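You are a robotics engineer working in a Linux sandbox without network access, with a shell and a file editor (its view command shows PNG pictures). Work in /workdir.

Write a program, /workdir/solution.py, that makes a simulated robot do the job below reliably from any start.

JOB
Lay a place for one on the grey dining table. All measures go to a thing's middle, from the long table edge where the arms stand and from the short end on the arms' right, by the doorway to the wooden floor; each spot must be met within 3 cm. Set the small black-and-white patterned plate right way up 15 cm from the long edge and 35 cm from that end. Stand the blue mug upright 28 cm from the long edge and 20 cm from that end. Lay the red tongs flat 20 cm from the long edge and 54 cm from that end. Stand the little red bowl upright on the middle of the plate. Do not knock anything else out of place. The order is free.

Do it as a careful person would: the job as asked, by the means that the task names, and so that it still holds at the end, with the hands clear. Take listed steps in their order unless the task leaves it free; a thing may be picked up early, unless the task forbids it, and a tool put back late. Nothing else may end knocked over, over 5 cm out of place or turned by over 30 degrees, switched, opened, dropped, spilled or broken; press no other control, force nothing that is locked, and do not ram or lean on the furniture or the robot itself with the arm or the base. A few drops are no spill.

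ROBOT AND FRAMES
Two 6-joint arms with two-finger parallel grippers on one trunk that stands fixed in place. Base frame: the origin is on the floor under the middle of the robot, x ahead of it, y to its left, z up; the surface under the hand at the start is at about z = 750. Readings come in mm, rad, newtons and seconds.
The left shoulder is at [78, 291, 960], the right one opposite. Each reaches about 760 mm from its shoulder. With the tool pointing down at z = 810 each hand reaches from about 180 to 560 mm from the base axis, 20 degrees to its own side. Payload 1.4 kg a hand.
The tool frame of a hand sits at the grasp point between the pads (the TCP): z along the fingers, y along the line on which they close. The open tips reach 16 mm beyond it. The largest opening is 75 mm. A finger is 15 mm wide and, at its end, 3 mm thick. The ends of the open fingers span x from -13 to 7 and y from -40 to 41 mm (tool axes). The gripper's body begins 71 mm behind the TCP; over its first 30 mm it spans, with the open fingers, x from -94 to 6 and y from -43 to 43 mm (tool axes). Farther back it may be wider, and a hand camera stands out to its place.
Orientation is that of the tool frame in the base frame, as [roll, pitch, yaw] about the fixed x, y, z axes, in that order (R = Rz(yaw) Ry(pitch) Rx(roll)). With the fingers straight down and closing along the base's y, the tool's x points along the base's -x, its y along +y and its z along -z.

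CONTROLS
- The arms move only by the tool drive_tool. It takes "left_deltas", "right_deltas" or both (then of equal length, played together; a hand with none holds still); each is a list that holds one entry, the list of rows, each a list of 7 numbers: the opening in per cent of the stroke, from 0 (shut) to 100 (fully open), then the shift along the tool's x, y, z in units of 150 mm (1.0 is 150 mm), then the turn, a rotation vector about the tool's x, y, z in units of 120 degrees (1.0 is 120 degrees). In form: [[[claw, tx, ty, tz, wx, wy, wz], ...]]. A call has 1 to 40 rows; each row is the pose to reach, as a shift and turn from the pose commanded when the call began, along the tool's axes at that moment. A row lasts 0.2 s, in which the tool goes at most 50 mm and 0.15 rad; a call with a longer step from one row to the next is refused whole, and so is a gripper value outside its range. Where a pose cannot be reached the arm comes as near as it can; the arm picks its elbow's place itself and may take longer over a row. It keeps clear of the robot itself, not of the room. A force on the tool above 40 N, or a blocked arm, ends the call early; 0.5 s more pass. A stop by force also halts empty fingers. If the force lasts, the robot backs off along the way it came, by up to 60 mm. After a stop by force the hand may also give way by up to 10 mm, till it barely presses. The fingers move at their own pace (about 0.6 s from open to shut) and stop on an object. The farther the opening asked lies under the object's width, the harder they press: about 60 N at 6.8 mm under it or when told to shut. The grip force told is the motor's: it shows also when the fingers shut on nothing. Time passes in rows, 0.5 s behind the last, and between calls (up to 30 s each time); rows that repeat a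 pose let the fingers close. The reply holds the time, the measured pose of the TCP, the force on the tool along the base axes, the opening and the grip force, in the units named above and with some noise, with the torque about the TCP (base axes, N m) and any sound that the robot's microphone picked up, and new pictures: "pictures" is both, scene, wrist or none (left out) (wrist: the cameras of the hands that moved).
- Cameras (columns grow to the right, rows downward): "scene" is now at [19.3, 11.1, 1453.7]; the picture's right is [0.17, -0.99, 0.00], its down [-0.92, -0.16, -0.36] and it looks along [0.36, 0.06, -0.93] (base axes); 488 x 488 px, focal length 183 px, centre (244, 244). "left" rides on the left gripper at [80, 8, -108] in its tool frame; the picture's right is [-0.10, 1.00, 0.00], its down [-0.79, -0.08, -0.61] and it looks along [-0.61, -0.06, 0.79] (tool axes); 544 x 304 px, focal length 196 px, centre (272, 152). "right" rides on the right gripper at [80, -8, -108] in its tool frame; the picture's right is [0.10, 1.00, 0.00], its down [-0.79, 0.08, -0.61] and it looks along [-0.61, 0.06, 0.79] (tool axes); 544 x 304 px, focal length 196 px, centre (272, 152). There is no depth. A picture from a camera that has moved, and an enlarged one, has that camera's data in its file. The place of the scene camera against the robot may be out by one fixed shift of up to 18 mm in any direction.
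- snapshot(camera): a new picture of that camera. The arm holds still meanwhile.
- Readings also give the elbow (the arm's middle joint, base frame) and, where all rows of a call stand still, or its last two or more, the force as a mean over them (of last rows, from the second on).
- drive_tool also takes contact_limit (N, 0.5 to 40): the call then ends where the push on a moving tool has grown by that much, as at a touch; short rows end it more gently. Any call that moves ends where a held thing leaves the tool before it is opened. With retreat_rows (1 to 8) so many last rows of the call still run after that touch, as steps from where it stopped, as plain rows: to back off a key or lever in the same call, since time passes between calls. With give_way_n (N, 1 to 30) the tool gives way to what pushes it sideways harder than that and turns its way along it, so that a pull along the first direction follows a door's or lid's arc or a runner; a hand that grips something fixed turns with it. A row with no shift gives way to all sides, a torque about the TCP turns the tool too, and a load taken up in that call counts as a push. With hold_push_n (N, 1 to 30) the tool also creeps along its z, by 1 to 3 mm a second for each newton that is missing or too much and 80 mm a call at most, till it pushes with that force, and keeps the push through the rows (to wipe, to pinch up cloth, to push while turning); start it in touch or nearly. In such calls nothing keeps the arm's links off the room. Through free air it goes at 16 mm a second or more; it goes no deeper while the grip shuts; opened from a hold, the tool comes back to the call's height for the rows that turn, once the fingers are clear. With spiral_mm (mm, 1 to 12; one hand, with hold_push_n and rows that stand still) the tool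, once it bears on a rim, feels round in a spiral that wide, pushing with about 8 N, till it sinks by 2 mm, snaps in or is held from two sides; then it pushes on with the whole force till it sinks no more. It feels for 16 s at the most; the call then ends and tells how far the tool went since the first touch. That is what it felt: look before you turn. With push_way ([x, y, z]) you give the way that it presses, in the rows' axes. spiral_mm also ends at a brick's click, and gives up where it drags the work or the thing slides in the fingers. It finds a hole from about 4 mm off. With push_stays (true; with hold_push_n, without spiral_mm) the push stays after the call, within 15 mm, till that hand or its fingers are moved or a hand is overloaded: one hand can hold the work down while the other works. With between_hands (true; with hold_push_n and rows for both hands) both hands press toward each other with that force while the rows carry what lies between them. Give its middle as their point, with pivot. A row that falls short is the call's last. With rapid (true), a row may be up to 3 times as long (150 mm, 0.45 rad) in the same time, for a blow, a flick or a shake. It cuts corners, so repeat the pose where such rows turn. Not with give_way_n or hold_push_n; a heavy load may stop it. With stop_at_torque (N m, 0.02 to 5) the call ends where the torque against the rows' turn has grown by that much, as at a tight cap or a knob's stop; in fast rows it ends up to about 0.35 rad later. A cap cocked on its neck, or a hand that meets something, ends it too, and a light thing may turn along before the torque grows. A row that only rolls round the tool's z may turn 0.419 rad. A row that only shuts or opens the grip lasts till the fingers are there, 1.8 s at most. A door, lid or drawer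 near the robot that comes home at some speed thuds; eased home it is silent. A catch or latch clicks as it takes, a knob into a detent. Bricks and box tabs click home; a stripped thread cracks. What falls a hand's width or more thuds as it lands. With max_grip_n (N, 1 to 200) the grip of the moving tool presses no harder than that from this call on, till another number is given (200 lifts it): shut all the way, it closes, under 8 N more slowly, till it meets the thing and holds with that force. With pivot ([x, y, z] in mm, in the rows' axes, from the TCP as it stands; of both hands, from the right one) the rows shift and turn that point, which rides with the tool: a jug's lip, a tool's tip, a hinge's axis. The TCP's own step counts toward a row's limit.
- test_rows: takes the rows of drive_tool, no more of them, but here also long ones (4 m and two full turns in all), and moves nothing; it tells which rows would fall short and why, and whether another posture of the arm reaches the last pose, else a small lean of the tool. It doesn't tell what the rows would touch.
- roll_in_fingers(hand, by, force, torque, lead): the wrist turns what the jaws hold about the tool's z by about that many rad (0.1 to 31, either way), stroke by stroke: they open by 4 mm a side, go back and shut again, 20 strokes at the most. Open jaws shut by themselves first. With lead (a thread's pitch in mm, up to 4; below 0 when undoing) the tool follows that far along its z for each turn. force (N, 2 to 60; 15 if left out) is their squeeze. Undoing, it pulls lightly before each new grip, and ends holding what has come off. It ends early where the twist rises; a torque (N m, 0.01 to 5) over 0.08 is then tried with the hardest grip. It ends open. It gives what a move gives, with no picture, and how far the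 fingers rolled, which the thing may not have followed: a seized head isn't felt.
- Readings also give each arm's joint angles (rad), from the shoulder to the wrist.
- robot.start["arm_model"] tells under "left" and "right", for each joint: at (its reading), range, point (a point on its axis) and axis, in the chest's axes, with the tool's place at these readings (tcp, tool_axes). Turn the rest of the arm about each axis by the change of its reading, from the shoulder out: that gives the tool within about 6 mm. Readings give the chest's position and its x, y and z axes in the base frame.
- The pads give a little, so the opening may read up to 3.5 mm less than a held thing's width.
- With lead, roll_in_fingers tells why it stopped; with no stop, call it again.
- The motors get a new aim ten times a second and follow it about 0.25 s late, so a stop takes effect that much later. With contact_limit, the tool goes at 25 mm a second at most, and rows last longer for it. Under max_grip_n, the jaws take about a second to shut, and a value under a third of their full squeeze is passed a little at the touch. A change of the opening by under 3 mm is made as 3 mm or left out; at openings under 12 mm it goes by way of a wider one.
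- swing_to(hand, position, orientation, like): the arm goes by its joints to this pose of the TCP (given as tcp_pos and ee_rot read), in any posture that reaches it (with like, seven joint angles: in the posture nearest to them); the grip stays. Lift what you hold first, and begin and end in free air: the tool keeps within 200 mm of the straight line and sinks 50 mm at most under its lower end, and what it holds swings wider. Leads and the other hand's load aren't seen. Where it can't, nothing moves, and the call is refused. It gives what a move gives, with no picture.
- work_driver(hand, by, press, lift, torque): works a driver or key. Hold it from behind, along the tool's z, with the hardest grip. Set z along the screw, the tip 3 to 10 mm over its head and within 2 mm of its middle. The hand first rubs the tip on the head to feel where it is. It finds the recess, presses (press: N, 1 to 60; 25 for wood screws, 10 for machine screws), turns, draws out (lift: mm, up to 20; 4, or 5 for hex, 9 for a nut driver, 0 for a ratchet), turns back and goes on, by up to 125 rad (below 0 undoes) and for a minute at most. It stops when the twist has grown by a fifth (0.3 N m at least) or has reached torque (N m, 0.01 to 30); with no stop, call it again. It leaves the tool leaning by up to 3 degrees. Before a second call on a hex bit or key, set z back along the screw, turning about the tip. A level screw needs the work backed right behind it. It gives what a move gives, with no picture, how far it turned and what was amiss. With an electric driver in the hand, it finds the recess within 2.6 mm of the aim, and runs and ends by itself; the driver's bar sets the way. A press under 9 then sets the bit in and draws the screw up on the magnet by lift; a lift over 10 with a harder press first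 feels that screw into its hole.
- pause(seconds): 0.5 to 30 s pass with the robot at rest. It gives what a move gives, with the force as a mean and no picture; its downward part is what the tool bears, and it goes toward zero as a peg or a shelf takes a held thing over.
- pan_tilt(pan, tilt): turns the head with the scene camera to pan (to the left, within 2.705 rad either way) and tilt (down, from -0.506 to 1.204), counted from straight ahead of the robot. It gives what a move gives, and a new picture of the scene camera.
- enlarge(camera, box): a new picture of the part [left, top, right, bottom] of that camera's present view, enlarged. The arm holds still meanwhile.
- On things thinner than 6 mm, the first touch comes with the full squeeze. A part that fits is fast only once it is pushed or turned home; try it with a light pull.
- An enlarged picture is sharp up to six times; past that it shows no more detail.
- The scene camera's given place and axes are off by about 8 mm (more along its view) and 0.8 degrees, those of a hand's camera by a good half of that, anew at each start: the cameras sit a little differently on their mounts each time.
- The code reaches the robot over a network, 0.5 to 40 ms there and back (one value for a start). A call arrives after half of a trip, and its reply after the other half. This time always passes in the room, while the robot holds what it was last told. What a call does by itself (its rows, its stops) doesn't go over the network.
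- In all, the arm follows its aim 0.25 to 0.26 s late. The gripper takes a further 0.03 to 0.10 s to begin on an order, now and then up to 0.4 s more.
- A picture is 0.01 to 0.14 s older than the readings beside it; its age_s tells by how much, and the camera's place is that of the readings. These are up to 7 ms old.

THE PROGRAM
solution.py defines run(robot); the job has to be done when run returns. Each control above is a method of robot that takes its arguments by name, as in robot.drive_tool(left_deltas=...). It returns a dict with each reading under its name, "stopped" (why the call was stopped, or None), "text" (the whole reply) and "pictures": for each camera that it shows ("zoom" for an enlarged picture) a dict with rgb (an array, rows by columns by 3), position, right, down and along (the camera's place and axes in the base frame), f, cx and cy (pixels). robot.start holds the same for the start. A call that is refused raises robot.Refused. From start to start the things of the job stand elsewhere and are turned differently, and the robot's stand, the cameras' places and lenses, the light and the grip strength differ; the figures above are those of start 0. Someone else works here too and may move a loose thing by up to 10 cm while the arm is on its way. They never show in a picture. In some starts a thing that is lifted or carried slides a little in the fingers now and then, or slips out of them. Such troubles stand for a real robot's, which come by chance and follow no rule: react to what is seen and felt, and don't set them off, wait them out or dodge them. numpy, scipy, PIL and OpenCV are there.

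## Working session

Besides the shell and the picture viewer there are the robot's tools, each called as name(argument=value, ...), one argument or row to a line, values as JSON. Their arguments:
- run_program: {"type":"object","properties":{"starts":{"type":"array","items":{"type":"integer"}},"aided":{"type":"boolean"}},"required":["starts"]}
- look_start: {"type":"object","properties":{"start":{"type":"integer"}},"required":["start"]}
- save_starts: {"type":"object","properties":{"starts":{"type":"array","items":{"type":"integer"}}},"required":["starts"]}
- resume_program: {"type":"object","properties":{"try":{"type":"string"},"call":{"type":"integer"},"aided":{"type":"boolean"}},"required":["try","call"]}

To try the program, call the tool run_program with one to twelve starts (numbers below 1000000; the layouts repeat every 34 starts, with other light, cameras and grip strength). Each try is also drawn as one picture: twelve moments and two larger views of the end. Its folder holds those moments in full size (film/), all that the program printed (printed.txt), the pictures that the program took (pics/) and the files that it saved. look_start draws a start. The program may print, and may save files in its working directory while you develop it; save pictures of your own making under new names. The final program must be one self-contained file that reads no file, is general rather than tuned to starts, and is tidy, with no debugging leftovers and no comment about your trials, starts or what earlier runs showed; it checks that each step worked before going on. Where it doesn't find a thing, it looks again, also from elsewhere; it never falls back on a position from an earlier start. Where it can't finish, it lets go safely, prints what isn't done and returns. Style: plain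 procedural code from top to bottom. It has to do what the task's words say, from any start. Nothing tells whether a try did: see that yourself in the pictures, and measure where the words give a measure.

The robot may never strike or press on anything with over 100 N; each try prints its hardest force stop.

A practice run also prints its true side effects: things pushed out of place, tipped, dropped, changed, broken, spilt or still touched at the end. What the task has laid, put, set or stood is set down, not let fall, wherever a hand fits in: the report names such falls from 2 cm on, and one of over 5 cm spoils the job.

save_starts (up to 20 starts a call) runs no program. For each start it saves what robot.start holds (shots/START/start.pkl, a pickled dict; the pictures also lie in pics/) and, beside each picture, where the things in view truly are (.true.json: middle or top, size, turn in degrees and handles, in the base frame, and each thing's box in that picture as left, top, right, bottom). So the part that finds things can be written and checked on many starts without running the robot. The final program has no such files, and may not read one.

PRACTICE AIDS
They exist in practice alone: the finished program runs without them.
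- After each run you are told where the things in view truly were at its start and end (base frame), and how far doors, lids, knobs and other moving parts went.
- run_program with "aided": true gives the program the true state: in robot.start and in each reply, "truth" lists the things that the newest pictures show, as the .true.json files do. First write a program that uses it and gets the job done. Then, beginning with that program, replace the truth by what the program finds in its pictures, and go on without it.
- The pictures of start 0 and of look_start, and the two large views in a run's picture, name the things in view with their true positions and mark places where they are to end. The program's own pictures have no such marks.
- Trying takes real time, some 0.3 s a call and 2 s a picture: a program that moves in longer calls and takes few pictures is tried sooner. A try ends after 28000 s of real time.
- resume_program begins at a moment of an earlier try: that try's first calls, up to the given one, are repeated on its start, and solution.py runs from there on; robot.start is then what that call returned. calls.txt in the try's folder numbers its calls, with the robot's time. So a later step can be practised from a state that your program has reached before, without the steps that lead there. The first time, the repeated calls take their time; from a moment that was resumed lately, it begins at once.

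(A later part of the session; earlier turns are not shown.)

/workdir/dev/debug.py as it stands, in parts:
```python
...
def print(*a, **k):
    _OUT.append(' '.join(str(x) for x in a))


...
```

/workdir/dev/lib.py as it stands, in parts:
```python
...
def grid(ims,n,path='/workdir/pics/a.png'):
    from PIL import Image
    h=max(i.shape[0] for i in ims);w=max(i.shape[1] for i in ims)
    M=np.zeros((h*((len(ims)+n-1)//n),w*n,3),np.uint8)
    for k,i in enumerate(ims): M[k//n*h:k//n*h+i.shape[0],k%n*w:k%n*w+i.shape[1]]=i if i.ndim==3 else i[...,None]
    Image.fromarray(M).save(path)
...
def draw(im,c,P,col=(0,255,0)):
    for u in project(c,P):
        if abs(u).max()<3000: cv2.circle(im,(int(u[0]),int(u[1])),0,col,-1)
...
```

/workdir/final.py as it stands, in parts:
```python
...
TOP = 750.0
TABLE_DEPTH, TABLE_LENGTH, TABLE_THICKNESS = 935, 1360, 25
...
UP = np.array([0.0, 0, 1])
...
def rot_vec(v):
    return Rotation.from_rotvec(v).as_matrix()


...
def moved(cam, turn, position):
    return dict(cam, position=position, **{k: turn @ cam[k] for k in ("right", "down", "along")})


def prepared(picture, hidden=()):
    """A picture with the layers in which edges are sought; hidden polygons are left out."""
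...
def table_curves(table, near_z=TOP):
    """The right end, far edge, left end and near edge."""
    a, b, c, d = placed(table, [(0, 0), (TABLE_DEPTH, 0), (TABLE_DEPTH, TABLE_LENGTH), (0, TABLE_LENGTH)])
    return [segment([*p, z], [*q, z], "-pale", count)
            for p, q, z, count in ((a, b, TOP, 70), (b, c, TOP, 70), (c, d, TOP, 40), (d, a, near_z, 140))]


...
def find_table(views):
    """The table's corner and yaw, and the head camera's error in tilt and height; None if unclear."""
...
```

run_program(
  starts=[102,103,104,105,106,107,108,109,110,111,112,113],
)

```text
start 102: the program ran to its end; ended at 158 s after 106 calls; force stops 0; side effects: none; picture: runs/017_start102/film.png
truly, at the start (base frame, mm): side plate middle [334.0, 150.0, 758.0], turned 3.0 degrees; dining table middle [638.0, 340.0, 375.0], turned 0.0 degrees; mug middle [331.0, -264.0, 797.0], turned 0.0 degrees; tongs middle [358.0, 473.0, 765.0], turned 0.0 degrees; ramekin middle [611.0, -49.0, 773.0], turned -73.0 degrees
truly, at the end (base frame, mm): side plate middle [324.0, 6.0, 758.0], turned -1.0 degrees; dining table middle [638.0, 340.0, 375.0], turned 0.0 degrees; mug middle [456.0, -145.0, 797.0], turned -3.0 degrees; tongs middle [370.0, 209.0, 765.0], turned 0.0 degrees; ramekin middle [327.0, 5.0, 778.0], turned -73.0 degrees
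plate: set down | tongs: set down | mug: set down | bowl: set down | Done. Millimetres off: plate 5, tongs 5, mug 6, bowl 3

start 103: the program ran to its end; ended at 196 s after 131 calls; force stops 0; side effects: none; picture: runs/017_start103/film.png
truly, at the start (base frame, mm): side plate middle [430.0, 50.0, 758.0], turned 0.0 degrees; dining table middle [638.0, 240.0, 375.0], turned 0.0 degrees; mug middle [399.0, -339.0, 797.0], turned 0.0 degrees; tongs middle [351.0, 290.0, 765.0], turned 0.0 degrees; ramekin middle [608.0, -124.0, 773.0], turned -79.0 degrees
truly, at the end (base frame, mm): side plate middle [324.0, -91.0, 758.0], turned 0.0 degrees; dining table middle [638.0, 240.0, 375.0], turned 0.0 degrees; mug middle [451.0, -244.0, 797.0], turned -6.0 degrees; tongs middle [370.0, 112.0, 765.0], turned 16.0 degrees; ramekin middle [329.0, -92.0, 778.0], turned -51.0 degrees; rag ball middle [386.0, 779.0, 808.0]
tongs: set down | plate: set down | tongs: set down | mug: set down | bowl: set down | Done. Millimetres off: plate 6, tongs 1, mug 8, bowl 5

start 104: the program ran to its end; ended at 196 s after 128 calls; force stops 0; side effects: none; picture: runs/017_start104/film.png
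truly, at the start (base frame, mm): side plate middle [430.0, 50.0, 758.0], turned 0.0 degrees; dining table middle [638.0, 240.0, 375.0], turned 0.0 degrees; mug middle [242.0, -275.0, 797.0], turned 0.0 degrees; tongs middle [394.0, 252.0, 765.0], turned 0.0 degrees; ramekin middle [635.0, -166.0, 773.0], turned 74.0 degrees
truly, at the end (base frame, mm): side plate middle [323.0, -95.0, 758.0], turned 0.0 degrees; dining table middle [638.0, 240.0, 375.0], turned 0.0 degrees; mug middle [455.0, -244.0, 797.0], turned 1.0 degrees; tongs middle [376.0, 106.0, 765.0], turned -15.0 degrees; ramekin middle [327.0, -95.0, 778.0], turned 117.0 degrees; rag ball middle [386.0, 779.0, 808.0]
tongs: set down | plate: set down | tongs: set down | mug: set down | bowl: set down | Done. Millimetres off: plate 7, tongs 1, mug 5, bowl 5

start 105: the program ran to its end; ended at 198 s after 132 calls; force stops 0; side effects: none; picture: runs/017_start105/film.png
truly, at the start (base frame, mm): side plate middle [442.0, 174.0, 758.0], turned 86.0 degrees; dining table middle [638.0, 340.0, 375.0], turned 0.0 degrees; mug middle [384.0, -227.0, 797.0], turned 0.0 degrees; tongs middle [465.0, 407.0, 765.0], turned 0.0 degrees; ramekin middle [573.0, -58.0, 773.0], turned 101.0 degrees
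truly, at the end (base frame, mm): side plate middle [319.0, 6.0, 758.0], turned 79.0 degrees; dining table middle [638.0, 340.0, 375.0], turned 0.0 degrees; mug middle [450.0, -145.0, 797.0], turned -5.0 degrees; tongs middle [370.0, 209.0, 765.0], turned 0.0 degrees; ramekin middle [315.0, 5.0, 778.0], turned 157.0 degrees
tongs: set down | plate: set down | tongs: set down | mug: set down | bowl: set down | Done. Millimetres off: plate 5, tongs 3, mug 9, bowl 3

start 106: the program ran to its end; ended at 186 s after 129 calls; force stops 0; side effects: none; picture: runs/017_start106/film.png
truly, at the start (base frame, mm): side plate middle [480.0, 150.0, 758.0], turned 0.0 degrees; dining table middle [688.0, 340.0, 375.0], turned 0.0 degrees; mug middle [461.0, -252.0, 797.0], turned 0.0 degrees; tongs middle [504.0, 310.0, 765.0], turned 0.0 degrees; ramekin middle [645.0, 92.0, 773.0], turned 98.0 degrees
truly, at the end (base frame, mm): side plate middle [369.0, 19.0, 758.0], turned 0.0 degrees; dining table middle [688.0, 340.0, 375.0], turned 0.0 degrees; mug middle [506.0, -144.0, 797.0], turned -1.0 degrees; tongs middle [422.0, 208.0, 765.0], turned -1.0 degrees; ramekin middle [370.0, 17.0, 778.0], turned 99.0 degrees
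plate: set down | tongs: it is no longer there | tongs: set down | mug: set down | bowl: set down | Done. Millimetres off: plate 9, tongs 3, mug 5, bowl 3

start 107: the program ran to its end; ended at 225 s after 154 calls; force stops 0; side effects: none; picture: runs/017_start107/film.png
truly, at the start (base frame, mm): side plate middle [399.0, 138.0, 758.0], turned -180.0 degrees; dining table middle [688.0, 340.0, 375.0], turned 0.0 degrees; mug middle [485.0, -284.0, 797.0], turned 0.0 degrees; tongs middle [515.0, 362.0, 765.0], turned 0.0 degrees; ramekin middle [579.0, -15.0, 773.0], turned -102.0 degrees
truly, at the end (base frame, mm): side plate middle [365.0, 11.0, 758.0], turned -179.0 degrees; dining table middle [688.0, 340.0, 375.0], turned 0.0 degrees; mug middle [503.0, -145.0, 797.0], turned -5.0 degrees; tongs middle [421.0, 200.0, 765.0], turned -7.0 degrees; ramekin middle [365.0, 11.0, 778.0], turned -107.0 degrees
plate: set down | tongs: set down | mug: set down | bowl: stopped in row 5 (right hand): the held thing left the tool; the commanded pose is now the measured one | bowl: stopped in row 8 (left hand): the held thing left the tool; the commanded pose is now the measured one | bowl: set down | Done. Millimetres off: plate 5, tongs 7, mug 6, bowl 1

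start 108: the program ran to its end; ended at 195 s after 129 calls; force stops 0; side effects: none; picture: runs/017_start108/film.png
truly, at the start (base frame, mm): side plate middle [385.0, 147.0, 758.0], turned -83.0 degrees; dining table middle [588.0, 290.0, 375.0], turned 0.0 degrees; mug middle [296.0, -206.0, 797.0], turned 0.0 degrees; tongs middle [399.0, 280.0, 765.0], turned 0.0 degrees; ramekin middle [560.0, -28.0, 773.0], turned -26.0 degrees
truly, at the end (base frame, mm): side plate middle [274.0, -44.0, 758.0], turned -119.0 degrees; dining table middle [588.0, 290.0, 375.0], turned 0.0 degrees; mug middle [408.0, -192.0, 797.0], turned -1.0 degrees; tongs middle [320.0, 161.0, 765.0], turned 16.0 degrees; ramekin middle [275.0, -43.0, 778.0], turned -73.0 degrees; rag ball middle [336.0, 829.0, 808.0]
tongs: set down | plate: set down | tongs: set down | mug: set down | bowl: set down | Done. Millimetres off: plate 4, tongs 5, mug 1, bowl 2

start 109: the program ran to its end; ended at 155 s after 107 calls; force stops 0; side effects: none; picture: runs/017_start109/film.png
truly, at the start (base frame, mm): side plate middle [343.0, 91.0, 758.0], turned 85.0 degrees; dining table middle [638.0, 290.0, 375.0], turned 0.0 degrees; mug middle [415.0, -359.0, 797.0], turned 0.0 degrees; tongs middle [430.0, 363.0, 765.0], turned 0.0 degrees; ramekin middle [607.0, -86.0, 773.0], turned -177.0 degrees
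truly, at the end (base frame, mm): side plate middle [320.0, -38.0, 758.0], turned 86.0 degrees; dining table middle [638.0, 290.0, 375.0], turned 0.0 degrees; mug middle [454.0, -192.0, 797.0], turned 16.0 degrees; tongs middle [380.0, 156.0, 765.0], turned 0.0 degrees; ramekin middle [320.0, -39.0, 778.0], turned -128.0 degrees
plate: set down | tongs: set down | mug: set down | bowl: set down | Done. Millimetres off: plate 3, tongs 7, mug 6, bowl 2

start 110: the program ran to its end; ended at 193 s after 132 calls; force stops 0; side effects: none; picture: runs/017_start110/film.png
truly, at the start (base frame, mm): side plate middle [430.0, 100.0, 758.0], turned 0.0 degrees; dining table middle [638.0, 290.0, 375.0], turned 0.0 degrees; mug middle [390.0, -304.0, 797.0], turned 0.0 degrees; tongs middle [334.0, 348.0, 765.0], turned 0.0 degrees; ramekin middle [581.0, -62.0, 773.0], turned -175.0 degrees
truly, at the end (base frame, mm): side plate middle [324.0, -43.0, 758.0], turned 0.0 degrees; dining table middle [638.0, 290.0, 375.0], turned 0.0 degrees; mug middle [455.0, -192.0, 797.0], turned -2.0 degrees; tongs middle [368.0, 158.0, 765.0], turned 16.0 degrees; ramekin middle [320.0, -44.0, 778.0], turned -149.0 degrees
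tongs: set down | plate: set down | tongs: set down | mug: set down | bowl: set down | Done. Millimetres off: plate 4, tongs 5, mug 3, bowl 3

start 111: the program ran to its end; ended at 202 s after 136 calls; force stops 0; side effects: none; picture: runs/017_start111/film.png
truly, at the start (base frame, mm): side plate middle [435.0, 151.0, 758.0], turned 86.0 degrees; dining table middle [638.0, 290.0, 375.0], turned 0.0 degrees; mug middle [325.0, -215.0, 797.0], turned 0.0 degrees; tongs middle [425.0, 394.0, 765.0], turned 0.0 degrees; ramekin middle [596.0, -51.0, 773.0], turned 53.0 degrees
truly, at the end (base frame, mm): side plate middle [319.0, -39.0, 758.0], turned 85.0 degrees; dining table middle [638.0, 290.0, 375.0], turned 0.0 degrees; mug middle [455.0, -193.0, 797.0], turned -4.0 degrees; tongs middle [368.0, 161.0, 765.0], turned 14.0 degrees; ramekin middle [318.0, -42.0, 778.0], turned 78.0 degrees
tongs: set down | plate: set down | tongs: set down | mug: set down | bowl: set down | Done. Millimetres off: plate 1, tongs 5, mug 6, bowl 4

start 112: the program ran to its end; ended at 219 s after 149 calls; force stops 0; side effects: none; picture: runs/017_start112/film.png
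truly, at the start (base frame, mm): side plate middle [430.0, 50.0, 758.0], turned 0.0 degrees; dining table middle [638.0, 240.0, 375.0], turned 0.0 degrees; mug middle [364.0, -298.0, 797.0], turned 0.0 degrees; tongs middle [464.0, 184.0, 765.0], turned 0.0 degrees; ramekin middle [610.0, -5.0, 773.0], turned 177.0 degrees
truly, at the end (base frame, mm): side plate middle [321.0, -95.0, 758.0], turned 0.0 degrees; dining table middle [638.0, 240.0, 375.0], turned 0.0 degrees; mug middle [457.0, -243.0, 797.0], turned 0.0 degrees; tongs middle [376.0, 104.0, 765.0], turned -14.0 degrees; ramekin middle [327.0, -89.0, 778.0], turned 180.0 degrees; rag ball middle [386.0, 779.0, 808.0]
tongs: set down | plate: set down | tongs: it is no longer there | tongs: set down | mug: set down | bowl: set down | Done. Millimetres off: plate 3, tongs 1, mug 3, bowl 9

start 113: the program ran to its end; ended at 201 s after 134 calls; force stops 0; side effects: none; picture: runs/017_start113/film.png
truly, at the start (base frame, mm): side plate middle [426.0, 193.0, 758.0], turned 178.0 degrees; dining table middle [738.0, 390.0, 375.0], turned 0.0 degrees; mug middle [326.0, -173.0, 797.0], turned 0.0 degrees; tongs middle [405.0, 336.0, 765.0], turned 0.0 degrees; ramekin middle [696.0, 4.0, 773.0], turned 110.0 degrees
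truly, at the end (base frame, mm): side plate middle [427.0, 58.0, 758.0], turned 179.0 degrees; dining table middle [738.0, 390.0, 375.0], turned 0.0 degrees; mug middle [553.0, -92.0, 797.0], turned -17.0 degrees; tongs middle [472.0, 259.0, 765.0], turned 1.0 degrees; ramekin middle [432.0, 54.0, 778.0], turned 107.0 degrees; left sliding door middle [28.0, -687.0, 1085.0], slid to 0.0 (shut 775.0, open 0.0)
truly, parts that move: left sliding door slides from 775 (shut) to 0 (open) mm: 0 at the start, 0 to 0 on the way, 0 at the end
tongs: set down | plate: set down | tongs: set down | mug: set down | bowl: set down | Done. Millimetres off: plate 7, tongs 3, mug 4, bowl 7
```

```bash
cd /workdir; awk '/PLAN bowl/{f=1} f' runs/017_start107/trace.txt | grep -v "^  look\|^  errors\|parked" | grep "PLAN\|gf=[1-9][0-9]\|survey\|text" | cut -c1-210; grep -l "left the tool\|slipped" runs/*/trace.txt; for f in $(grep -l "left the tool\|slipped" runs/01[3-7]*/trace.txt); do echo $f; grep "PLAN\|left the tool; the\|slipped out" $f | grep -v text | grep -B1 "STOP\|slipped" | cut -c1-150; done
```

```text
PLAN bowl right lean 30 from [578.5 -16.6   0.  750. ] to [364.2  11.5  -0.  754. ] n=12
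   drive r t=138.0 n=4 tcp=[552.2  16.2 789.4] lag=[-0.1  0.6  0.1 -0.2 -0.1 -0.2] F=[-5.  -3.5  1.3] gap=6.1 gf=58.7  
   drive r t=140.1 n=8 tcp=[550.8  14.3 814.1] lag=[-0.  -2.  -0.9 -0.5 -0.1  0. ] F=[-0.6 -2.3 -4.4] gap=6.1 gf=58.1  
   drive r t=141.7 n=5 tcp=[555.6  19.8 833. ] lag=[ 0.3 -0.7 -1.   0.2  0.5  0.1] F=[ 0.1  0.4 -0.1] gap=0.0 gf=44.1  STOP stopped in row 5 (right hand): the held thing left the tool; the commanded pose is now
     text: right joints allow a turn about the tool's z of: [1.92, -2.094] / stopped in row 5 (right hand): the held thing left the tool; the commanded pose is now the measured one
survey {'plate': array([145.3, 352.6,  -0.5]), 'tongs': array([195.9, 534.3,  -7.5]), 'mug': array([275.3, 196.7,  -4. ]), 'bowl': array([352.9, 325.9,   0. ])}
PLAN bowl left lean 30 from [571.6 -16.9   0.  750. ] to [364.3  11.4  -0.  754. ] n=12
   drive l t=168.7 n=4 tcp=[533.  -32.1 791.2] lag=[ 0.2  0.8  0.2 -0.2  0.5  0. ] F=[ 1.2 -0.7  2.6] gap=6.5 gf=58.4  
   drive l t=170.8 n=8 tcp=[530.1 -31.1 816.9] lag=[ 0.  -1.1 -2.3  0.3 -0.1 -0.2] F=[ 2.4 -1.4 -4.1] gap=6.5 gf=58.2  
   drive l t=172.3 n=4 tcp=[530.5 -33.2 824.3] lag=[ 0.2 -1.3 -1.5 -0.7  0.2  0.1] F=[-7.9  4.8 -4.8] gap=6.5 gf=58.3  
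   drive l t=174.7 n=15 tcp=[437.  -21.2 834.8] lag=[ -8.4 -15.9  25.7 -11.2  -4.   -7.7] F=[0.1 0.3 0.1] gap=0.0 gf=44.6  STOP stopped in row 8 (left hand): the held thing left the tool; the commanded pose is 
     text: left joints allow a turn about the tool's z of: [1.745, -2.269] / stopped in row 8 (left hand): the held thing left the tool; the commanded pose is now the measured one
survey {'plate': array([145.4, 352.6,  -0.5]), 'tongs': array([195.9, 534.3,  -7.5]), 'mug': array([275.3, 196.7,  -4. ]), 'bowl': array([275.3, 336.3,   0. ])}
PLAN bowl left lean 15 from [494.   -5.9   0.  750. ] to [364.3  11.5  -0.  754. ] n=8
   drive l t=204.7 n=4 tcp=[496.2  35.2 792.1] lag=[-0.   0.8 -0.5  0.4  0.1  0.3] F=[-4.3  3.2  1.2] gap=6.7 gf=58.2  
   drive l t=206.6 n=7 tcp=[496.6  38.1 816.6] lag=[-0.  -2.2 -0.2 -0.5  0.1  0.1] F=[ 0.5 -0.4 -4.7] gap=6.7 gf=58.1  
   drive l t=207.9 n=4 tcp=[497.   34.5 824.7] lag=[ 0.1 -2.1  0.7 -1.   0.7 -0.3] F=[ 6.5 -3.  -3.1] gap=6.7 gf=57.8  
   drive l t=210.7 n=11 tcp=[367.9  56.3 824. ] lag=[-0.3 -1.7  0.3 -0.9  0.1 -0.3] F=[ 4.2 -2.2 -2.9] gap=6.7 gf=57.9  
   drive l t=213.0 n=9 tcp=[366.9  52.5 800.3] lag=[-0.1  0.1 -0.1 -0.7  0.9  0.2] F=[0.3 0.5 0.3] gap=6.7 gf=58.3  
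   drive l t=214.5 n=5 tcp=[369.4  52.6 796.5] lag=[ 0.1  0.8  0.1 -1.1 -0.4 -0.6] F=[-1.5  2.5  3.2] gap=6.7 gf=58.1  
survey {'plate': array([145.2, 352.6,  -0.5]), 'tongs': array([195.9, 534.3,  -7.5]), 'mug': array([275.2, 196.7,  -4. ]), 'bowl': array([145.7, 352.8,  -0.5])}
runs/010_start1/trace.txt
runs/014_start49/trace.txt
runs/015_start24/trace.txt
runs/017_start107/trace.txt
runs/014_start49/trace.txt
PLAN bowl left lean 30 from [602.7  59.4   0.  750. ] to [308.2   7.9  -0.  754. ] n=16
   drive l t=172.1 n=7 tcp=[569.1  43.4 827.6] lag=[-0.1 -0.9 -1.   1.  -0.3  0.3] F=[-0.4 -0.9  0.2] gap=0.0 gf=44.2  STOP stopped in row 7 (left han
runs/015_start24/trace.txt
PLAN bowl right lean 52 from [666.7 -20.3   0.  750. ] to [368.7 -45.9   0.  754. ] n=16
   drive r t=178.3 n=16 tcp=[541.9   2.8 837.5] lag=[  9.1 -18.8  33.8 -16.2   7.4   6. ] F=[-0.4  0.3 -0.7] gap=0.0 gf=44.3  STOP stopped in row 7 (r
runs/017_start107/trace.txt
PLAN bowl right lean 30 from [578.5 -16.6   0.  750. ] to [364.2  11.5  -0.  754. ] n=12
   drive r t=141.7 n=5 tcp=[555.6  19.8 833. ] lag=[ 0.3 -0.7 -1.   0.2  0.5  0.1] F=[ 0.1  0.4 -0.1] gap=0.0 gf=44.1  STOP stopped in row 5 (right ha
--
PLAN bowl left lean 30 from [571.6 -16.9   0.  750. ] to [364.3  11.4  -0.  754. ] n=12
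   drive l t=174.7 n=15 tcp=[437.  -21.2 834.8] lag=[ -8.4 -15.9  25.7 -11.2  -4.   -7.7] F=[0.1 0.3 0.1] gap=0.0 gf=44.6  STOP stopped in row 8 (left
```

run_program(
  starts=[114,115,116,117,118,119,120,121,122,123,124],
)

```text
start 114: the program ran to its end; ended at 165 s after 111 calls; force stops 0; side effects: none; picture: runs/018_start114/film.png
truly, at the start (base frame, mm): side plate middle [277.0, 99.0, 758.0], turned 2.0 degrees; dining table middle [588.0, 290.0, 375.0], turned 0.0 degrees; mug middle [390.0, -317.0, 797.0], turned 0.0 degrees; tongs middle [321.0, 264.0, 765.0], turned 0.0 degrees; ramekin middle [568.0, 3.0, 773.0], turned -140.0 degrees
truly, at the end (base frame, mm): side plate middle [267.0, -36.0, 758.0], turned 3.0 degrees; dining table middle [588.0, 290.0, 375.0], turned 0.0 degrees; mug middle [404.0, -194.0, 797.0], turned -8.0 degrees; tongs middle [328.0, 157.0, 765.0], turned -1.0 degrees; ramekin middle [268.0, -33.0, 778.0], turned -173.0 degrees; rag ball middle [336.0, 829.0, 808.0]
plate: set down | tongs: set down | mug: set down | bowl: set down | Done. Millimetres off: plate 5, tongs 4, mug 5, bowl 3

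start 115: the program ran to its end; ended at 229 s after 151 calls; force stops 0; side effects: none; picture: runs/018_start115/film.png
truly, at the start (base frame, mm): side plate middle [246.0, 143.0, 758.0], turned 94.0 degrees; dining table middle [588.0, 290.0, 375.0], turned 0.0 degrees; mug middle [260.0, -291.0, 797.0], turned 0.0 degrees; tongs middle [326.0, 316.0, 765.0], turned 0.0 degrees; ramekin middle [548.0, 55.0, 773.0], turned -142.0 degrees
truly, at the end (base frame, mm): side plate middle [273.0, -44.0, 758.0], turned 94.0 degrees; dining table middle [588.0, 290.0, 375.0], turned 0.0 degrees; mug middle [410.0, -196.0, 797.0], turned 3.0 degrees; tongs middle [317.0, 159.0, 765.0], turned 16.0 degrees; ramekin middle [273.0, -40.0, 778.0], turned -135.0 degrees; rag ball middle [336.0, 829.0, 808.0]
tongs: it is no longer there | tongs: set down | plate: set down | tongs: set down | mug: set down | bowl: set down | Done. Millimetres off: plate 4, tongs 5, mug 7, bowl 4

start 116: the program ran to its end; ended at 158 s after 107 calls; force stops 0; side effects: none; picture: runs/018_start116/film.png
truly, at the start (base frame, mm): side plate middle [430.0, 100.0, 758.0], turned 0.0 degrees; dining table middle [638.0, 290.0, 375.0], turned 0.0 degrees; mug middle [340.0, -321.0, 797.0], turned 0.0 degrees; tongs middle [455.0, 367.0, 765.0], turned 0.0 degrees; ramekin middle [594.0, -75.0, 773.0], turned 99.0 degrees
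truly, at the end (base frame, mm): side plate middle [320.0, -44.0, 758.0], turned -36.0 degrees; dining table middle [638.0, 290.0, 375.0], turned 0.0 degrees; mug middle [455.0, -193.0, 797.0], turned -7.0 degrees; tongs middle [371.0, 156.0, 765.0], turned -1.0 degrees; ramekin middle [319.0, -43.0, 778.0], turned 146.0 degrees
plate: set down | tongs: set down | mug: set down | bowl: set down | Done. Millimetres off: plate 4, tongs 3, mug 3, bowl 1

start 117: the program ran to its end; ended at 195 s after 130 calls; force stops 0; side effects: none; picture: runs/018_start117/film.png
truly, at the start (base frame, mm): side plate middle [403.0, 146.0, 758.0], turned -90.0 degrees; dining table middle [638.0, 340.0, 375.0], turned 0.0 degrees; mug middle [354.0, -195.0, 797.0], turned 0.0 degrees; tongs middle [434.0, 377.0, 765.0], turned 0.0 degrees; ramekin middle [620.0, 58.0, 773.0], turned 50.0 degrees
truly, at the end (base frame, mm): side plate middle [320.0, 6.0, 758.0], turned -90.0 degrees; dining table middle [638.0, 340.0, 375.0], turned 0.0 degrees; mug middle [454.0, -144.0, 797.0], turned -2.0 degrees; tongs middle [370.0, 213.0, 765.0], turned 15.0 degrees; ramekin middle [321.0, 9.0, 778.0], turned 55.0 degrees
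tongs: set down | plate: set down | tongs: set down | mug: set down | bowl: set down | Done. Millimetres off: plate 6, tongs 2, mug 7, bowl 4

start 118: the program ran to its end; ended at 196 s after 132 calls; force stops 0; side effects: none; picture: runs/018_start118/film.png
truly, at the start (base frame, mm): side plate middle [417.0, 116.0, 758.0], turned 98.0 degrees; dining table middle [638.0, 290.0, 375.0], turned 0.0 degrees; mug middle [354.0, -203.0, 797.0], turned 0.0 degrees; tongs middle [444.0, 281.0, 765.0], turned 0.0 degrees; ramekin middle [586.0, -31.0, 773.0], turned -55.0 degrees
truly, at the end (base frame, mm): side plate middle [317.0, -46.0, 758.0], turned 98.0 degrees; dining table middle [638.0, 290.0, 375.0], turned 0.0 degrees; mug middle [456.0, -190.0, 797.0], turned 2.0 degrees; tongs middle [370.0, 156.0, 765.0], turned 13.0 degrees; ramekin middle [319.0, -46.0, 778.0], turned -44.0 degrees
tongs: set down | plate: set down | tongs: set down | mug: set down | bowl: set down | Done. Millimetres off: plate 5, tongs 1, mug 1, bowl 3

start 119: the program ran to its end; ended at 164 s after 109 calls; force stops 0; side effects: none; picture: runs/018_start119/film.png
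truly, at the start (base frame, mm): side plate middle [430.0, 100.0, 758.0], turned 0.0 degrees; dining table middle [638.0, 290.0, 375.0], turned 0.0 degrees; mug middle [374.0, -237.0, 797.0], turned 0.0 degrees; tongs middle [466.0, 363.0, 765.0], turned 0.0 degrees; ramekin middle [612.0, 8.0, 773.0], turned -161.0 degrees; rag ball middle [386.0, 829.0, 808.0]; rag ball middle [497.0, 823.0, 803.0]; scrap dish middle [490.0, 840.0, 775.0], turned 0.0 degrees; rag ball middle [603.0, 854.0, 818.0]
truly, at the end (base frame, mm): side plate middle [318.0, -43.0, 758.0], turned -36.0 degrees; dining table middle [638.0, 290.0, 375.0], turned 0.0 degrees; mug middle [451.0, -192.0, 797.0], turned -4.0 degrees; tongs middle [372.0, 157.0, 765.0], turned -2.0 degrees; ramekin middle [318.0, -46.0, 778.0], turned -153.0 degrees
plate: set down | tongs: set down | mug: set down | bowl: set down | Done. Millimetres off: plate 5, tongs 1, mug 7, bowl 3

start 120: the program ran to its end; ended at 230 s after 149 calls; force stops 0; side effects: none; picture: runs/018_start120/film.png
truly, at the start (base frame, mm): side plate middle [456.0, 79.0, 758.0], turned 95.0 degrees; dining table middle [738.0, 290.0, 375.0], turned 0.0 degrees; mug middle [323.0, -237.0, 797.0], turned 0.0 degrees; tongs middle [524.0, 254.0, 765.0], turned 0.0 degrees; ramekin middle [672.0, -2.0, 773.0], turned 92.0 degrees
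truly, at the end (base frame, mm): side plate middle [421.0, -45.0, 758.0], turned -1.0 degrees; dining table middle [738.0, 290.0, 375.0], turned 0.0 degrees; mug middle [555.0, -199.0, 797.0], turned -10.0 degrees; tongs middle [474.0, 159.0, 765.0], turned 17.0 degrees; ramekin middle [421.0, -43.0, 778.0], turned 97.0 degrees
plate: set down | tongs: it is no longer there | tongs: set down | mug: set down | bowl: stopped in row 7 (left hand): the held thing left the tool; the commanded pose is now the measured one | bowl: set down | Done. Millimetres off: plate 3, tongs 5, mug 6, bowl 2

start 121: the program ran to its end; ended at 220 s after 147 calls; force stops 0; side effects: none; picture: runs/018_start121/film.png
truly, at the start (base frame, mm): side plate middle [315.0, 152.0, 758.0], turned 7.0 degrees; dining table middle [638.0, 340.0, 375.0], turned 0.0 degrees; mug middle [285.0, -174.0, 797.0], turned 0.0 degrees; tongs middle [429.0, 451.0, 765.0], turned 0.0 degrees; ramekin middle [626.0, 40.0, 773.0], turned -112.0 degrees
truly, at the end (base frame, mm): side plate middle [317.0, 7.0, 758.0], turned 8.0 degrees; dining table middle [638.0, 340.0, 375.0], turned 0.0 degrees; mug middle [454.0, -143.0, 797.0], turned -5.0 degrees; tongs middle [370.0, 207.0, 765.0], turned 14.0 degrees; ramekin middle [316.0, 8.0, 778.0], turned -116.0 degrees
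tongs: it is no longer there | tongs: set down | plate: set down | tongs: set down | mug: set down | bowl: set down | Done. Millimetres off: plate 4, tongs 1, mug 4, bowl 0

start 122: the program ran to its end; ended at 216 s after 144 calls; force stops 0; side effects: none; picture: runs/018_start122/film.png
truly, at the start (base frame, mm): side plate middle [396.0, 95.0, 758.0], turned -171.0 degrees; dining table middle [638.0, 290.0, 375.0], turned 0.0 degrees; mug middle [412.0, -264.0, 797.0], turned 0.0 degrees; tongs middle [474.0, 236.0, 765.0], turned 0.0 degrees; ramekin middle [570.0, -50.0, 773.0], turned -163.0 degrees
truly, at the end (base frame, mm): side plate middle [322.0, -43.0, 758.0], turned -170.0 degrees; dining table middle [638.0, 290.0, 375.0], turned 0.0 degrees; mug middle [452.0, -195.0, 797.0], turned -6.0 degrees; tongs middle [368.0, 163.0, 765.0], turned -14.0 degrees; ramekin middle [323.0, -46.0, 778.0], turned -164.0 degrees
tongs: it is no longer there | tongs: set down | plate: set down | tongs: set down | mug: set down | bowl: set down | Done. Millimetres off: plate 6, tongs 10, mug 10, bowl 4

start 123: the program ran to its end; ended at 198 s after 133 calls; force stops 0; side effects: none; picture: runs/018_start123/film.png
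truly, at the start (base frame, mm): side plate middle [376.0, 130.0, 758.0], turned 89.0 degrees; dining table middle [588.0, 290.0, 375.0], turned 0.0 degrees; mug middle [252.0, -212.0, 797.0], turned 0.0 degrees; tongs middle [456.0, 345.0, 765.0], turned 0.0 degrees; ramekin middle [610.0, -60.0, 773.0], turned -116.0 degrees
truly, at the end (base frame, mm): side plate middle [269.0, -42.0, 758.0], turned 62.0 degrees; dining table middle [588.0, 290.0, 375.0], turned 0.0 degrees; mug middle [403.0, -191.0, 797.0], turned 8.0 degrees; tongs middle [318.0, 163.0, 765.0], turned 16.0 degrees; ramekin middle [273.0, -48.0, 778.0], turned -54.0 degrees; rag ball middle [336.0, 829.0, 808.0]
tongs: stopped in row 6 (left hand): the held thing left the tool; the commanded pose is now the measured one | plate: set down | tongs: set down | mug: set down | bowl: set down | Done. Millimetres off: plate 5, tongs 2, mug 6, bowl 7

start 124: the program ran to its end; ended at 190 s after 124 calls; force stops 0; side effects: none; picture: runs/018_start124/film.png
truly, at the start (base frame, mm): side plate middle [481.0, 220.0, 758.0], turned -97.0 degrees; dining table middle [688.0, 340.0, 375.0], turned 0.0 degrees; mug middle [329.0, -286.0, 797.0], turned 0.0 degrees; tongs middle [428.0, 443.0, 765.0], turned 0.0 degrees; ramekin middle [645.0, -107.0, 773.0], turned 127.0 degrees
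truly, at the end (base frame, mm): side plate middle [367.0, 13.0, 758.0], turned -84.0 degrees; dining table middle [688.0, 340.0, 375.0], turned 0.0 degrees; mug middle [505.0, -149.0, 797.0], turned -11.0 degrees; tongs middle [421.0, 199.0, 765.0], turned -6.0 degrees; ramekin middle [368.0, 17.0, 778.0], turned 126.0 degrees
plate: it is no longer there | plate: set down | tongs: set down | mug: set down | bowl: set down | Done. Millimetres off: plate 6, tongs 8, mug 8, bowl 4
```

run_program(
  starts=[125,126,127,128,129,130,131,132,133,134,135],
)

```text
start 125: the program ran to its end; ended at 175 s after 119 calls; force stops 0; side effects: none; picture: runs/019_start125/film.png
truly, at the start (base frame, mm): side plate middle [480.0, 100.0, 758.0], turned 0.0 degrees; dining table middle [688.0, 290.0, 375.0], turned 0.0 degrees; mug middle [312.0, -298.0, 797.0], turned 0.0 degrees; tongs middle [422.0, 348.0, 765.0], turned 0.0 degrees; ramekin middle [651.0, -36.0, 773.0], turned -30.0 degrees
truly, at the end (base frame, mm): side plate middle [374.0, -43.0, 758.0], turned -35.0 degrees; dining table middle [688.0, 290.0, 375.0], turned 0.0 degrees; mug middle [505.0, -194.0, 797.0], turned -7.0 degrees; tongs middle [425.0, 158.0, 765.0], turned 1.0 degrees; ramekin middle [375.0, -41.0, 778.0], turned -28.0 degrees
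plate: set down | tongs: set down | mug: it is no longer there | mug: set down | bowl: set down | Done. Millimetres off: plate 4, tongs 0, mug 6, bowl 3

start 126: the program ran to its end; ended at 183 s after 125 calls; force stops 0; side effects: none; picture: runs/019_start126/film.png
truly, at the start (base frame, mm): side plate middle [400.0, 74.0, 758.0], turned -179.0 degrees; dining table middle [688.0, 290.0, 375.0], turned 0.0 degrees; mug middle [446.0, -240.0, 797.0], turned 0.0 degrees; tongs middle [564.0, 292.0, 765.0], turned 0.0 degrees; ramekin middle [666.0, -18.0, 773.0], turned 17.0 degrees
truly, at the end (base frame, mm): side plate middle [370.0, -49.0, 758.0], turned 163.0 degrees; dining table middle [688.0, 290.0, 375.0], turned 0.0 degrees; mug middle [507.0, -192.0, 797.0], turned -1.0 degrees; tongs middle [425.0, 151.0, 765.0], turned -2.0 degrees; ramekin middle [370.0, -43.0, 778.0], turned 17.0 degrees
plate: set down | tongs: set down | mug: it is no longer there | mug: set down | bowl: set down | Done. Millimetres off: plate 5, tongs 1, mug 4, bowl 5

start 127: the program ran to its end; ended at 169 s after 117 calls; force stops 0; side effects: none; picture: runs/019_start127/film.png
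truly, at the start (base frame, mm): side plate middle [430.0, 50.0, 758.0], turned 0.0 degrees; dining table middle [638.0, 240.0, 375.0], turned 0.0 degrees; mug middle [347.0, -398.0, 797.0], turned 0.0 degrees; tongs middle [365.0, 339.0, 765.0], turned 0.0 degrees; ramekin middle [622.0, -137.0, 773.0], turned -71.0 degrees; rag ball middle [386.0, 779.0, 808.0]; rag ball middle [497.0, 773.0, 803.0]
truly, at the end (base frame, mm): side plate middle [341.0, -90.0, 758.0], turned 9.0 degrees; dining table middle [638.0, 240.0, 375.0], turned 0.0 degrees; mug middle [479.0, -236.0, 797.0], turned 0.0 degrees; tongs middle [404.0, 104.0, 765.0], turned 1.0 degrees; ramekin middle [339.0, -90.0, 778.0], turned -37.0 degrees; rag ball middle [386.0, 779.0, 808.0]
plate: set down | tongs: set down | mug: set down | bowl: set down | Done. Millimetres off: plate 4, tongs 11, mug 6, bowl 1

start 128: the program ran to its end; ended at 186 s after 128 calls; force stops 0; side effects: none; picture: runs/019_start128/film.png
truly, at the start (base frame, mm): side plate middle [469.0, 111.0, 758.0], turned 95.0 degrees; dining table middle [688.0, 290.0, 375.0], turned 0.0 degrees; mug middle [476.0, -287.0, 797.0], turned 0.0 degrees; tongs middle [523.0, 359.0, 765.0], turned 0.0 degrees; ramekin middle [645.0, -70.0, 773.0], turned 169.0 degrees
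truly, at the end (base frame, mm): side plate middle [377.0, -42.0, 758.0], turned 96.0 degrees; dining table middle [688.0, 290.0, 375.0], turned 0.0 degrees; mug middle [508.0, -194.0, 797.0], turned 0.0 degrees; tongs middle [425.0, 146.0, 765.0], turned -5.0 degrees; ramekin middle [377.0, -40.0, 778.0], turned 169.0 degrees
plate: set down | tongs: set down | mug: it is no longer there | mug: set down | bowl: set down | Done. Millimetres off: plate 3, tongs 8, mug 4, bowl 2

start 129: the program ran to its end; ended at 239 s after 168 calls; force stops 0; side effects: none; picture: runs/019_start129/film.png
truly, at the start (base frame, mm): side plate middle [429.0, 134.0, 758.0], turned 172.0 degrees; dining table middle [638.0, 290.0, 375.0], turned 0.0 degrees; mug middle [252.0, -257.0, 797.0], turned 0.0 degrees; tongs middle [444.0, 291.0, 765.0], turned 0.0 degrees; ramekin middle [594.0, 42.0, 773.0], turned -166.0 degrees
truly, at the end (base frame, mm): side plate middle [325.0, -45.0, 758.0], turned 167.0 degrees; dining table middle [638.0, 290.0, 375.0], turned 0.0 degrees; mug middle [455.0, -193.0, 797.0], turned 5.0 degrees; tongs middle [375.0, 158.0, 765.0], turned 15.0 degrees; ramekin middle [324.0, -45.0, 778.0], turned -161.0 degrees
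tongs: set down | plate: set down | tongs: it is no longer there | tongs: set down | mug: the arm fell short | mug: the arm fell short | mug: set down | bowl: set down | Done. Millimetres off: plate 7, tongs 4, mug 5, bowl 0

start 130: the program ran to its end; ended at 168 s after 118 calls; force stops 0; side effects: none; picture: runs/019_start130/film.png
truly, at the start (base frame, mm): side plate middle [435.0, 78.0, 758.0], turned 1.0 degrees; dining table middle [638.0, 240.0, 375.0], turned 0.0 degrees; mug middle [420.0, -402.0, 797.0], turned 0.0 degrees; tongs middle [454.0, 350.0, 765.0], turned 0.0 degrees; ramekin middle [601.0, -175.0, 773.0], turned -78.0 degrees
truly, at the end (base frame, mm): side plate middle [321.0, -94.0, 758.0], turned -36.0 degrees; dining table middle [638.0, 240.0, 375.0], turned 0.0 degrees; mug middle [452.0, -242.0, 797.0], turned 0.0 degrees; tongs middle [376.0, 98.0, 765.0], turned -7.0 degrees; ramekin middle [320.0, -95.0, 778.0], turned -83.0 degrees; rag ball middle [386.0, 779.0, 808.0]
plate: set down | tongs: set down | mug: it is no longer there | mug: set down | bowl: set down | Done. Millimetres off: plate 4, tongs 9, mug 6, bowl 1

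start 131: the program ran to its end; ended at 193 s after 131 calls; force stops 0; side effects: none; picture: runs/019_start131/film.png
truly, at the start (base frame, mm): side plate middle [344.0, 95.0, 758.0], turned -96.0 degrees; dining table middle [588.0, 290.0, 375.0], turned 0.0 degrees; mug middle [243.0, -214.0, 797.0], turned 0.0 degrees; tongs middle [375.0, 266.0, 765.0], turned 0.0 degrees; ramekin middle [537.0, -102.0, 773.0], turned 90.0 degrees
truly, at the end (base frame, mm): side plate middle [269.0, -43.0, 758.0], turned -97.0 degrees; dining table middle [588.0, 290.0, 375.0], turned 0.0 degrees; mug middle [401.0, -191.0, 797.0], turned -9.0 degrees; tongs middle [324.0, 161.0, 765.0], turned 14.0 degrees; ramekin middle [269.0, -37.0, 778.0], turned 40.0 degrees; rag ball middle [336.0, 829.0, 808.0]
tongs: set down | plate: set down | tongs: set down | mug: set down | bowl: set down | Done. Millimetres off: plate 4, tongs 2, mug 8, bowl 5

start 132: the program ran to its end; ended at 217 s after 146 calls; force stops 0; side effects: none; picture: runs/019_start132/film.png
truly, at the start (base frame, mm): side plate middle [405.0, 142.0, 758.0], turned -173.0 degrees; dining table middle [688.0, 340.0, 375.0], turned 0.0 degrees; mug middle [391.0, -275.0, 797.0], turned 0.0 degrees; tongs middle [505.0, 366.0, 765.0], turned 0.0 degrees; ramekin middle [625.0, 102.0, 773.0], turned 175.0 degrees
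truly, at the end (base frame, mm): side plate middle [375.0, 5.0, 758.0], turned -173.0 degrees; dining table middle [688.0, 340.0, 375.0], turned 0.0 degrees; mug middle [506.0, -143.0, 797.0], turned -4.0 degrees; tongs middle [424.0, 204.0, 765.0], turned 0.0 degrees; ramekin middle [372.0, 6.0, 778.0], turned 178.0 degrees
tongs: set down | plate: set down | tongs: set down | mug: it is no longer there | mug: set down | bowl: set down | Done. Millimetres off: plate 3, tongs 2, mug 5, bowl 2

start 133: the program ran to its end; ended at 229 s after 153 calls; force stops 0; side effects: none; picture: runs/019_start133/film.png
truly, at the start (base frame, mm): side plate middle [459.0, 151.0, 758.0], turned -83.0 degrees; dining table middle [688.0, 340.0, 375.0], turned 0.0 degrees; mug middle [505.0, -274.0, 797.0], turned 0.0 degrees; tongs middle [541.0, 406.0, 765.0], turned 0.0 degrees; ramekin middle [624.0, -9.0, 773.0], turned -134.0 degrees
truly, at the end (base frame, mm): side plate middle [369.0, 13.0, 758.0], turned -83.0 degrees; dining table middle [688.0, 340.0, 375.0], turned 0.0 degrees; mug middle [502.0, -147.0, 797.0], turned -21.0 degrees; tongs middle [421.0, 201.0, 765.0], turned -8.0 degrees; ramekin middle [370.0, 9.0, 778.0], turned -123.0 degrees
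plate: stopped in row 7 (right hand): the held thing left the tool; the commanded pose is now the measured one | plate: set down | tongs: set down | mug: set down | mug: set down | bowl: set down | Done. Millimetres off: plate 3, tongs 7, mug 7, bowl 4

start 134: the program ran to its end; ended at 239 s after 161 calls; force stops 0; side effects: none; picture: runs/019_start134/film.png
truly, at the start (base frame, mm): side plate middle [434.0, 83.0, 758.0], turned 91.0 degrees; dining table middle [638.0, 240.0, 375.0], turned 0.0 degrees; mug middle [354.0, -300.0, 797.0], turned 0.0 degrees; tongs middle [408.0, 222.0, 765.0], turned 0.0 degrees; ramekin middle [497.0, -100.0, 773.0], turned 92.0 degrees; rag ball middle [386.0, 779.0, 808.0]; rag ball middle [497.0, 773.0, 803.0]
truly, at the end (base frame, mm): side plate middle [323.0, -98.0, 758.0], turned 91.0 degrees; dining table middle [638.0, 240.0, 375.0], turned 0.0 degrees; mug middle [453.0, -243.0, 797.0], turned -1.0 degrees; tongs middle [377.0, 105.0, 765.0], turned -14.0 degrees; ramekin middle [321.0, -100.0, 778.0], turned 105.0 degrees; rag ball middle [386.0, 779.0, 808.0]
tongs: it is no longer there | tongs: set down | plate: set down | tongs: set down | mug: set down | bowl: stopped in row 7 (right hand): the held thing left the tool; the commanded pose is now the measured one | bowl: set down | Done. Millimetres off: plate 7, tongs 2, mug 6, bowl 2

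start 135: the program ran to its end; ended at 166 s after 113 calls; force stops 0; side effects: none; picture: runs/019_start135/film.png
truly, at the start (base frame, mm): side plate middle [411.0, 107.0, 758.0], turned 92.0 degrees; dining table middle [638.0, 290.0, 375.0], turned 0.0 degrees; mug middle [412.0, -331.0, 797.0], turned 0.0 degrees; tongs middle [416.0, 380.0, 765.0], turned 0.0 degrees; ramekin middle [592.0, -155.0, 773.0], turned 178.0 degrees; rag ball middle [386.0, 829.0, 808.0]
truly, at the end (base frame, mm): side plate middle [318.0, -36.0, 758.0], turned 105.0 degrees; dining table middle [638.0, 290.0, 375.0], turned 0.0 degrees; mug middle [451.0, -196.0, 797.0], turned -14.0 degrees; tongs middle [371.0, 162.0, 765.0], turned 2.0 degrees; ramekin middle [316.0, -43.0, 778.0], turned 174.0 degrees
plate: set down | tongs: set down | mug: set down | bowl: set down | Done. Millimetres off: plate 4, tongs 4, mug 9, bowl 7
```

```bash
cd /workdir; cat > dev/t1.py <<'E'
exec(open('/workdir/dev/lib.py').read())
import sys
def prep(c):
    p=prepared(c); p['clear']=c['clear']; return p
L=pickle.load(open(f'/workdir/runs/019_start127/log.pkl','rb')); sv=[l for l in L if l['tag']=='survey'][0]
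print(sv['table'],sv['things'])
views=[prep(l['cam']) for l in L[:3]]
np.set_printoptions(precision=3)
_f=fit_curves
def fit_curves(*a,**k):
    r=_f(*a,**k); print(a[1],r['x'],r['hits'],r['seen'],r['strain'],r['score'],np.sqrt(np.diag(r['cov']))); return r
x=find_table(views)
ims=[]
for c in views:
    im=cv2.resize(c['rgb'],None,fx=1.3,fy=1.3); c2=dict(moved(c,rot_vec([x[3],x[4],0]),c['position']+x[5]*UP),f=c['f']*1.3,cx=c['cx']*1.3,cy=c['cy']*1.3)
    for cv in table_curves(x[:3],TOP-TABLE_THICKNESS): draw(im,c2,cv[0])
    ims.append(im)
grid(ims,3)
E
python dev/t1.py; awk '/PLAN mug/{f=1} f' runs/019_start129/trace.txt | grep "PLAN\|STOP\|survey\|text" | cut -c1-330
```

```text
[ 205.5 -438.9   -0. ] {'plate': array([448.6,  56.6,   0. , 750. ]), 'tongs': array([382. , 335.6,   0. , 750. ]), 'mug': array([ 345.1, -398.4,    0.1,  750. ]), 'bowl': array([ 644.6, -133.8,    0. ,  750. ])}
[np.float64(211.95963264136682), np.float64(-434.6620688886216), np.float64(-0.03490658503988659), 0, 0, 0] [ 205.487 -438.852   -0.004   -0.008    0.007   -2.289] [55 49  6 26  0  0  0  0 58 64  1 75] [ 70  70  40 114   0   0  10  36  70  70  19  99] 5.58059792381205 326.2693018681721 [1.73  4.557 0.002 0.003 0.003 4.29 ]
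PLAN mug right lean 0 from [ 235.8 -275.5    0.   750. ] to [ 442.4 -207.7    0.   750. ] n=12
   drive r t=143.7 n=7 tcp=[ 214.5 -242.9  847.5] lag=[ 0.1  1.7  2.  -3.2 -0.5 -0.1] F=[-0.5 -0.7  2.2] gap=40.0 gf=0.0  STOP the arm fell short
     text: right hand out of reach, approached as far as the arm can: row 5 (row 5: the arm would meet the robot's body; short by 8.0 mm and 0.0 rad) / right joints allow a turn about the tool's z of: [2.094, 0.0]
survey {'plate': array([154.7, 345.3,  -5.9]), 'tongs': array([204. , 540. ,  15.1]), 'mug': array([ 73.4, 132.5,   0. ]), 'bowl': array([424.8, 432.3,   0. ])}
PLAN mug right lean 0 from [ 235.8 -275.5    0.   750. ] to [ 442.4 -207.7    0.   750. ] n=12
   drive r t=158.4 n=7 tcp=[ 213.4 -306.5  901.1] lag=[ 0.1  0.8  1.3 -1.4  0.6  0.1] F=[-0.5  0.   2. ] gap=40.0 gf=0.1  STOP the arm fell short
     text: right hand out of reach, approached as far as the arm can: row 6 (row 6: the arm would meet the robot's body; short by 5.0 mm and 0.0 rad) / right joints allow a turn about the tool's z of: [1.92, 0.0]
survey {'plate': array([154.8, 345.3,  -5.9]), 'tongs': array([204. , 540. ,  15.1]), 'mug': array([ 73.4, 132.5,   0. ]), 'bowl': array([424.8, 432.3,   0. ])}
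PLAN mug right lean 0 from [ 235.8 -275.5    0.   750. ] to [ 442.4 -207.7    0.   750. ] n=12
survey {'plate': array([154.7, 345.3,  -5.9]), 'tongs': array([204. , 540. ,  15.1]), 'mug': array([276.7, 195.6,   4. ]), 'bowl': array([424.9, 432.3,   0. ])}
PLAN bowl left lean 30 from [596.   24.7   0.  750. ] to [325.9 -62.6   0.  754. ] n=16
survey {'plate': array([154.7, 345.2,  -5.9]), 'tongs': array([204. , 540. ,  15.1]), 'mug': array([276.8, 195.5,   4. ]), 'bowl': array([155.1, 345.4,   0.1])}
```

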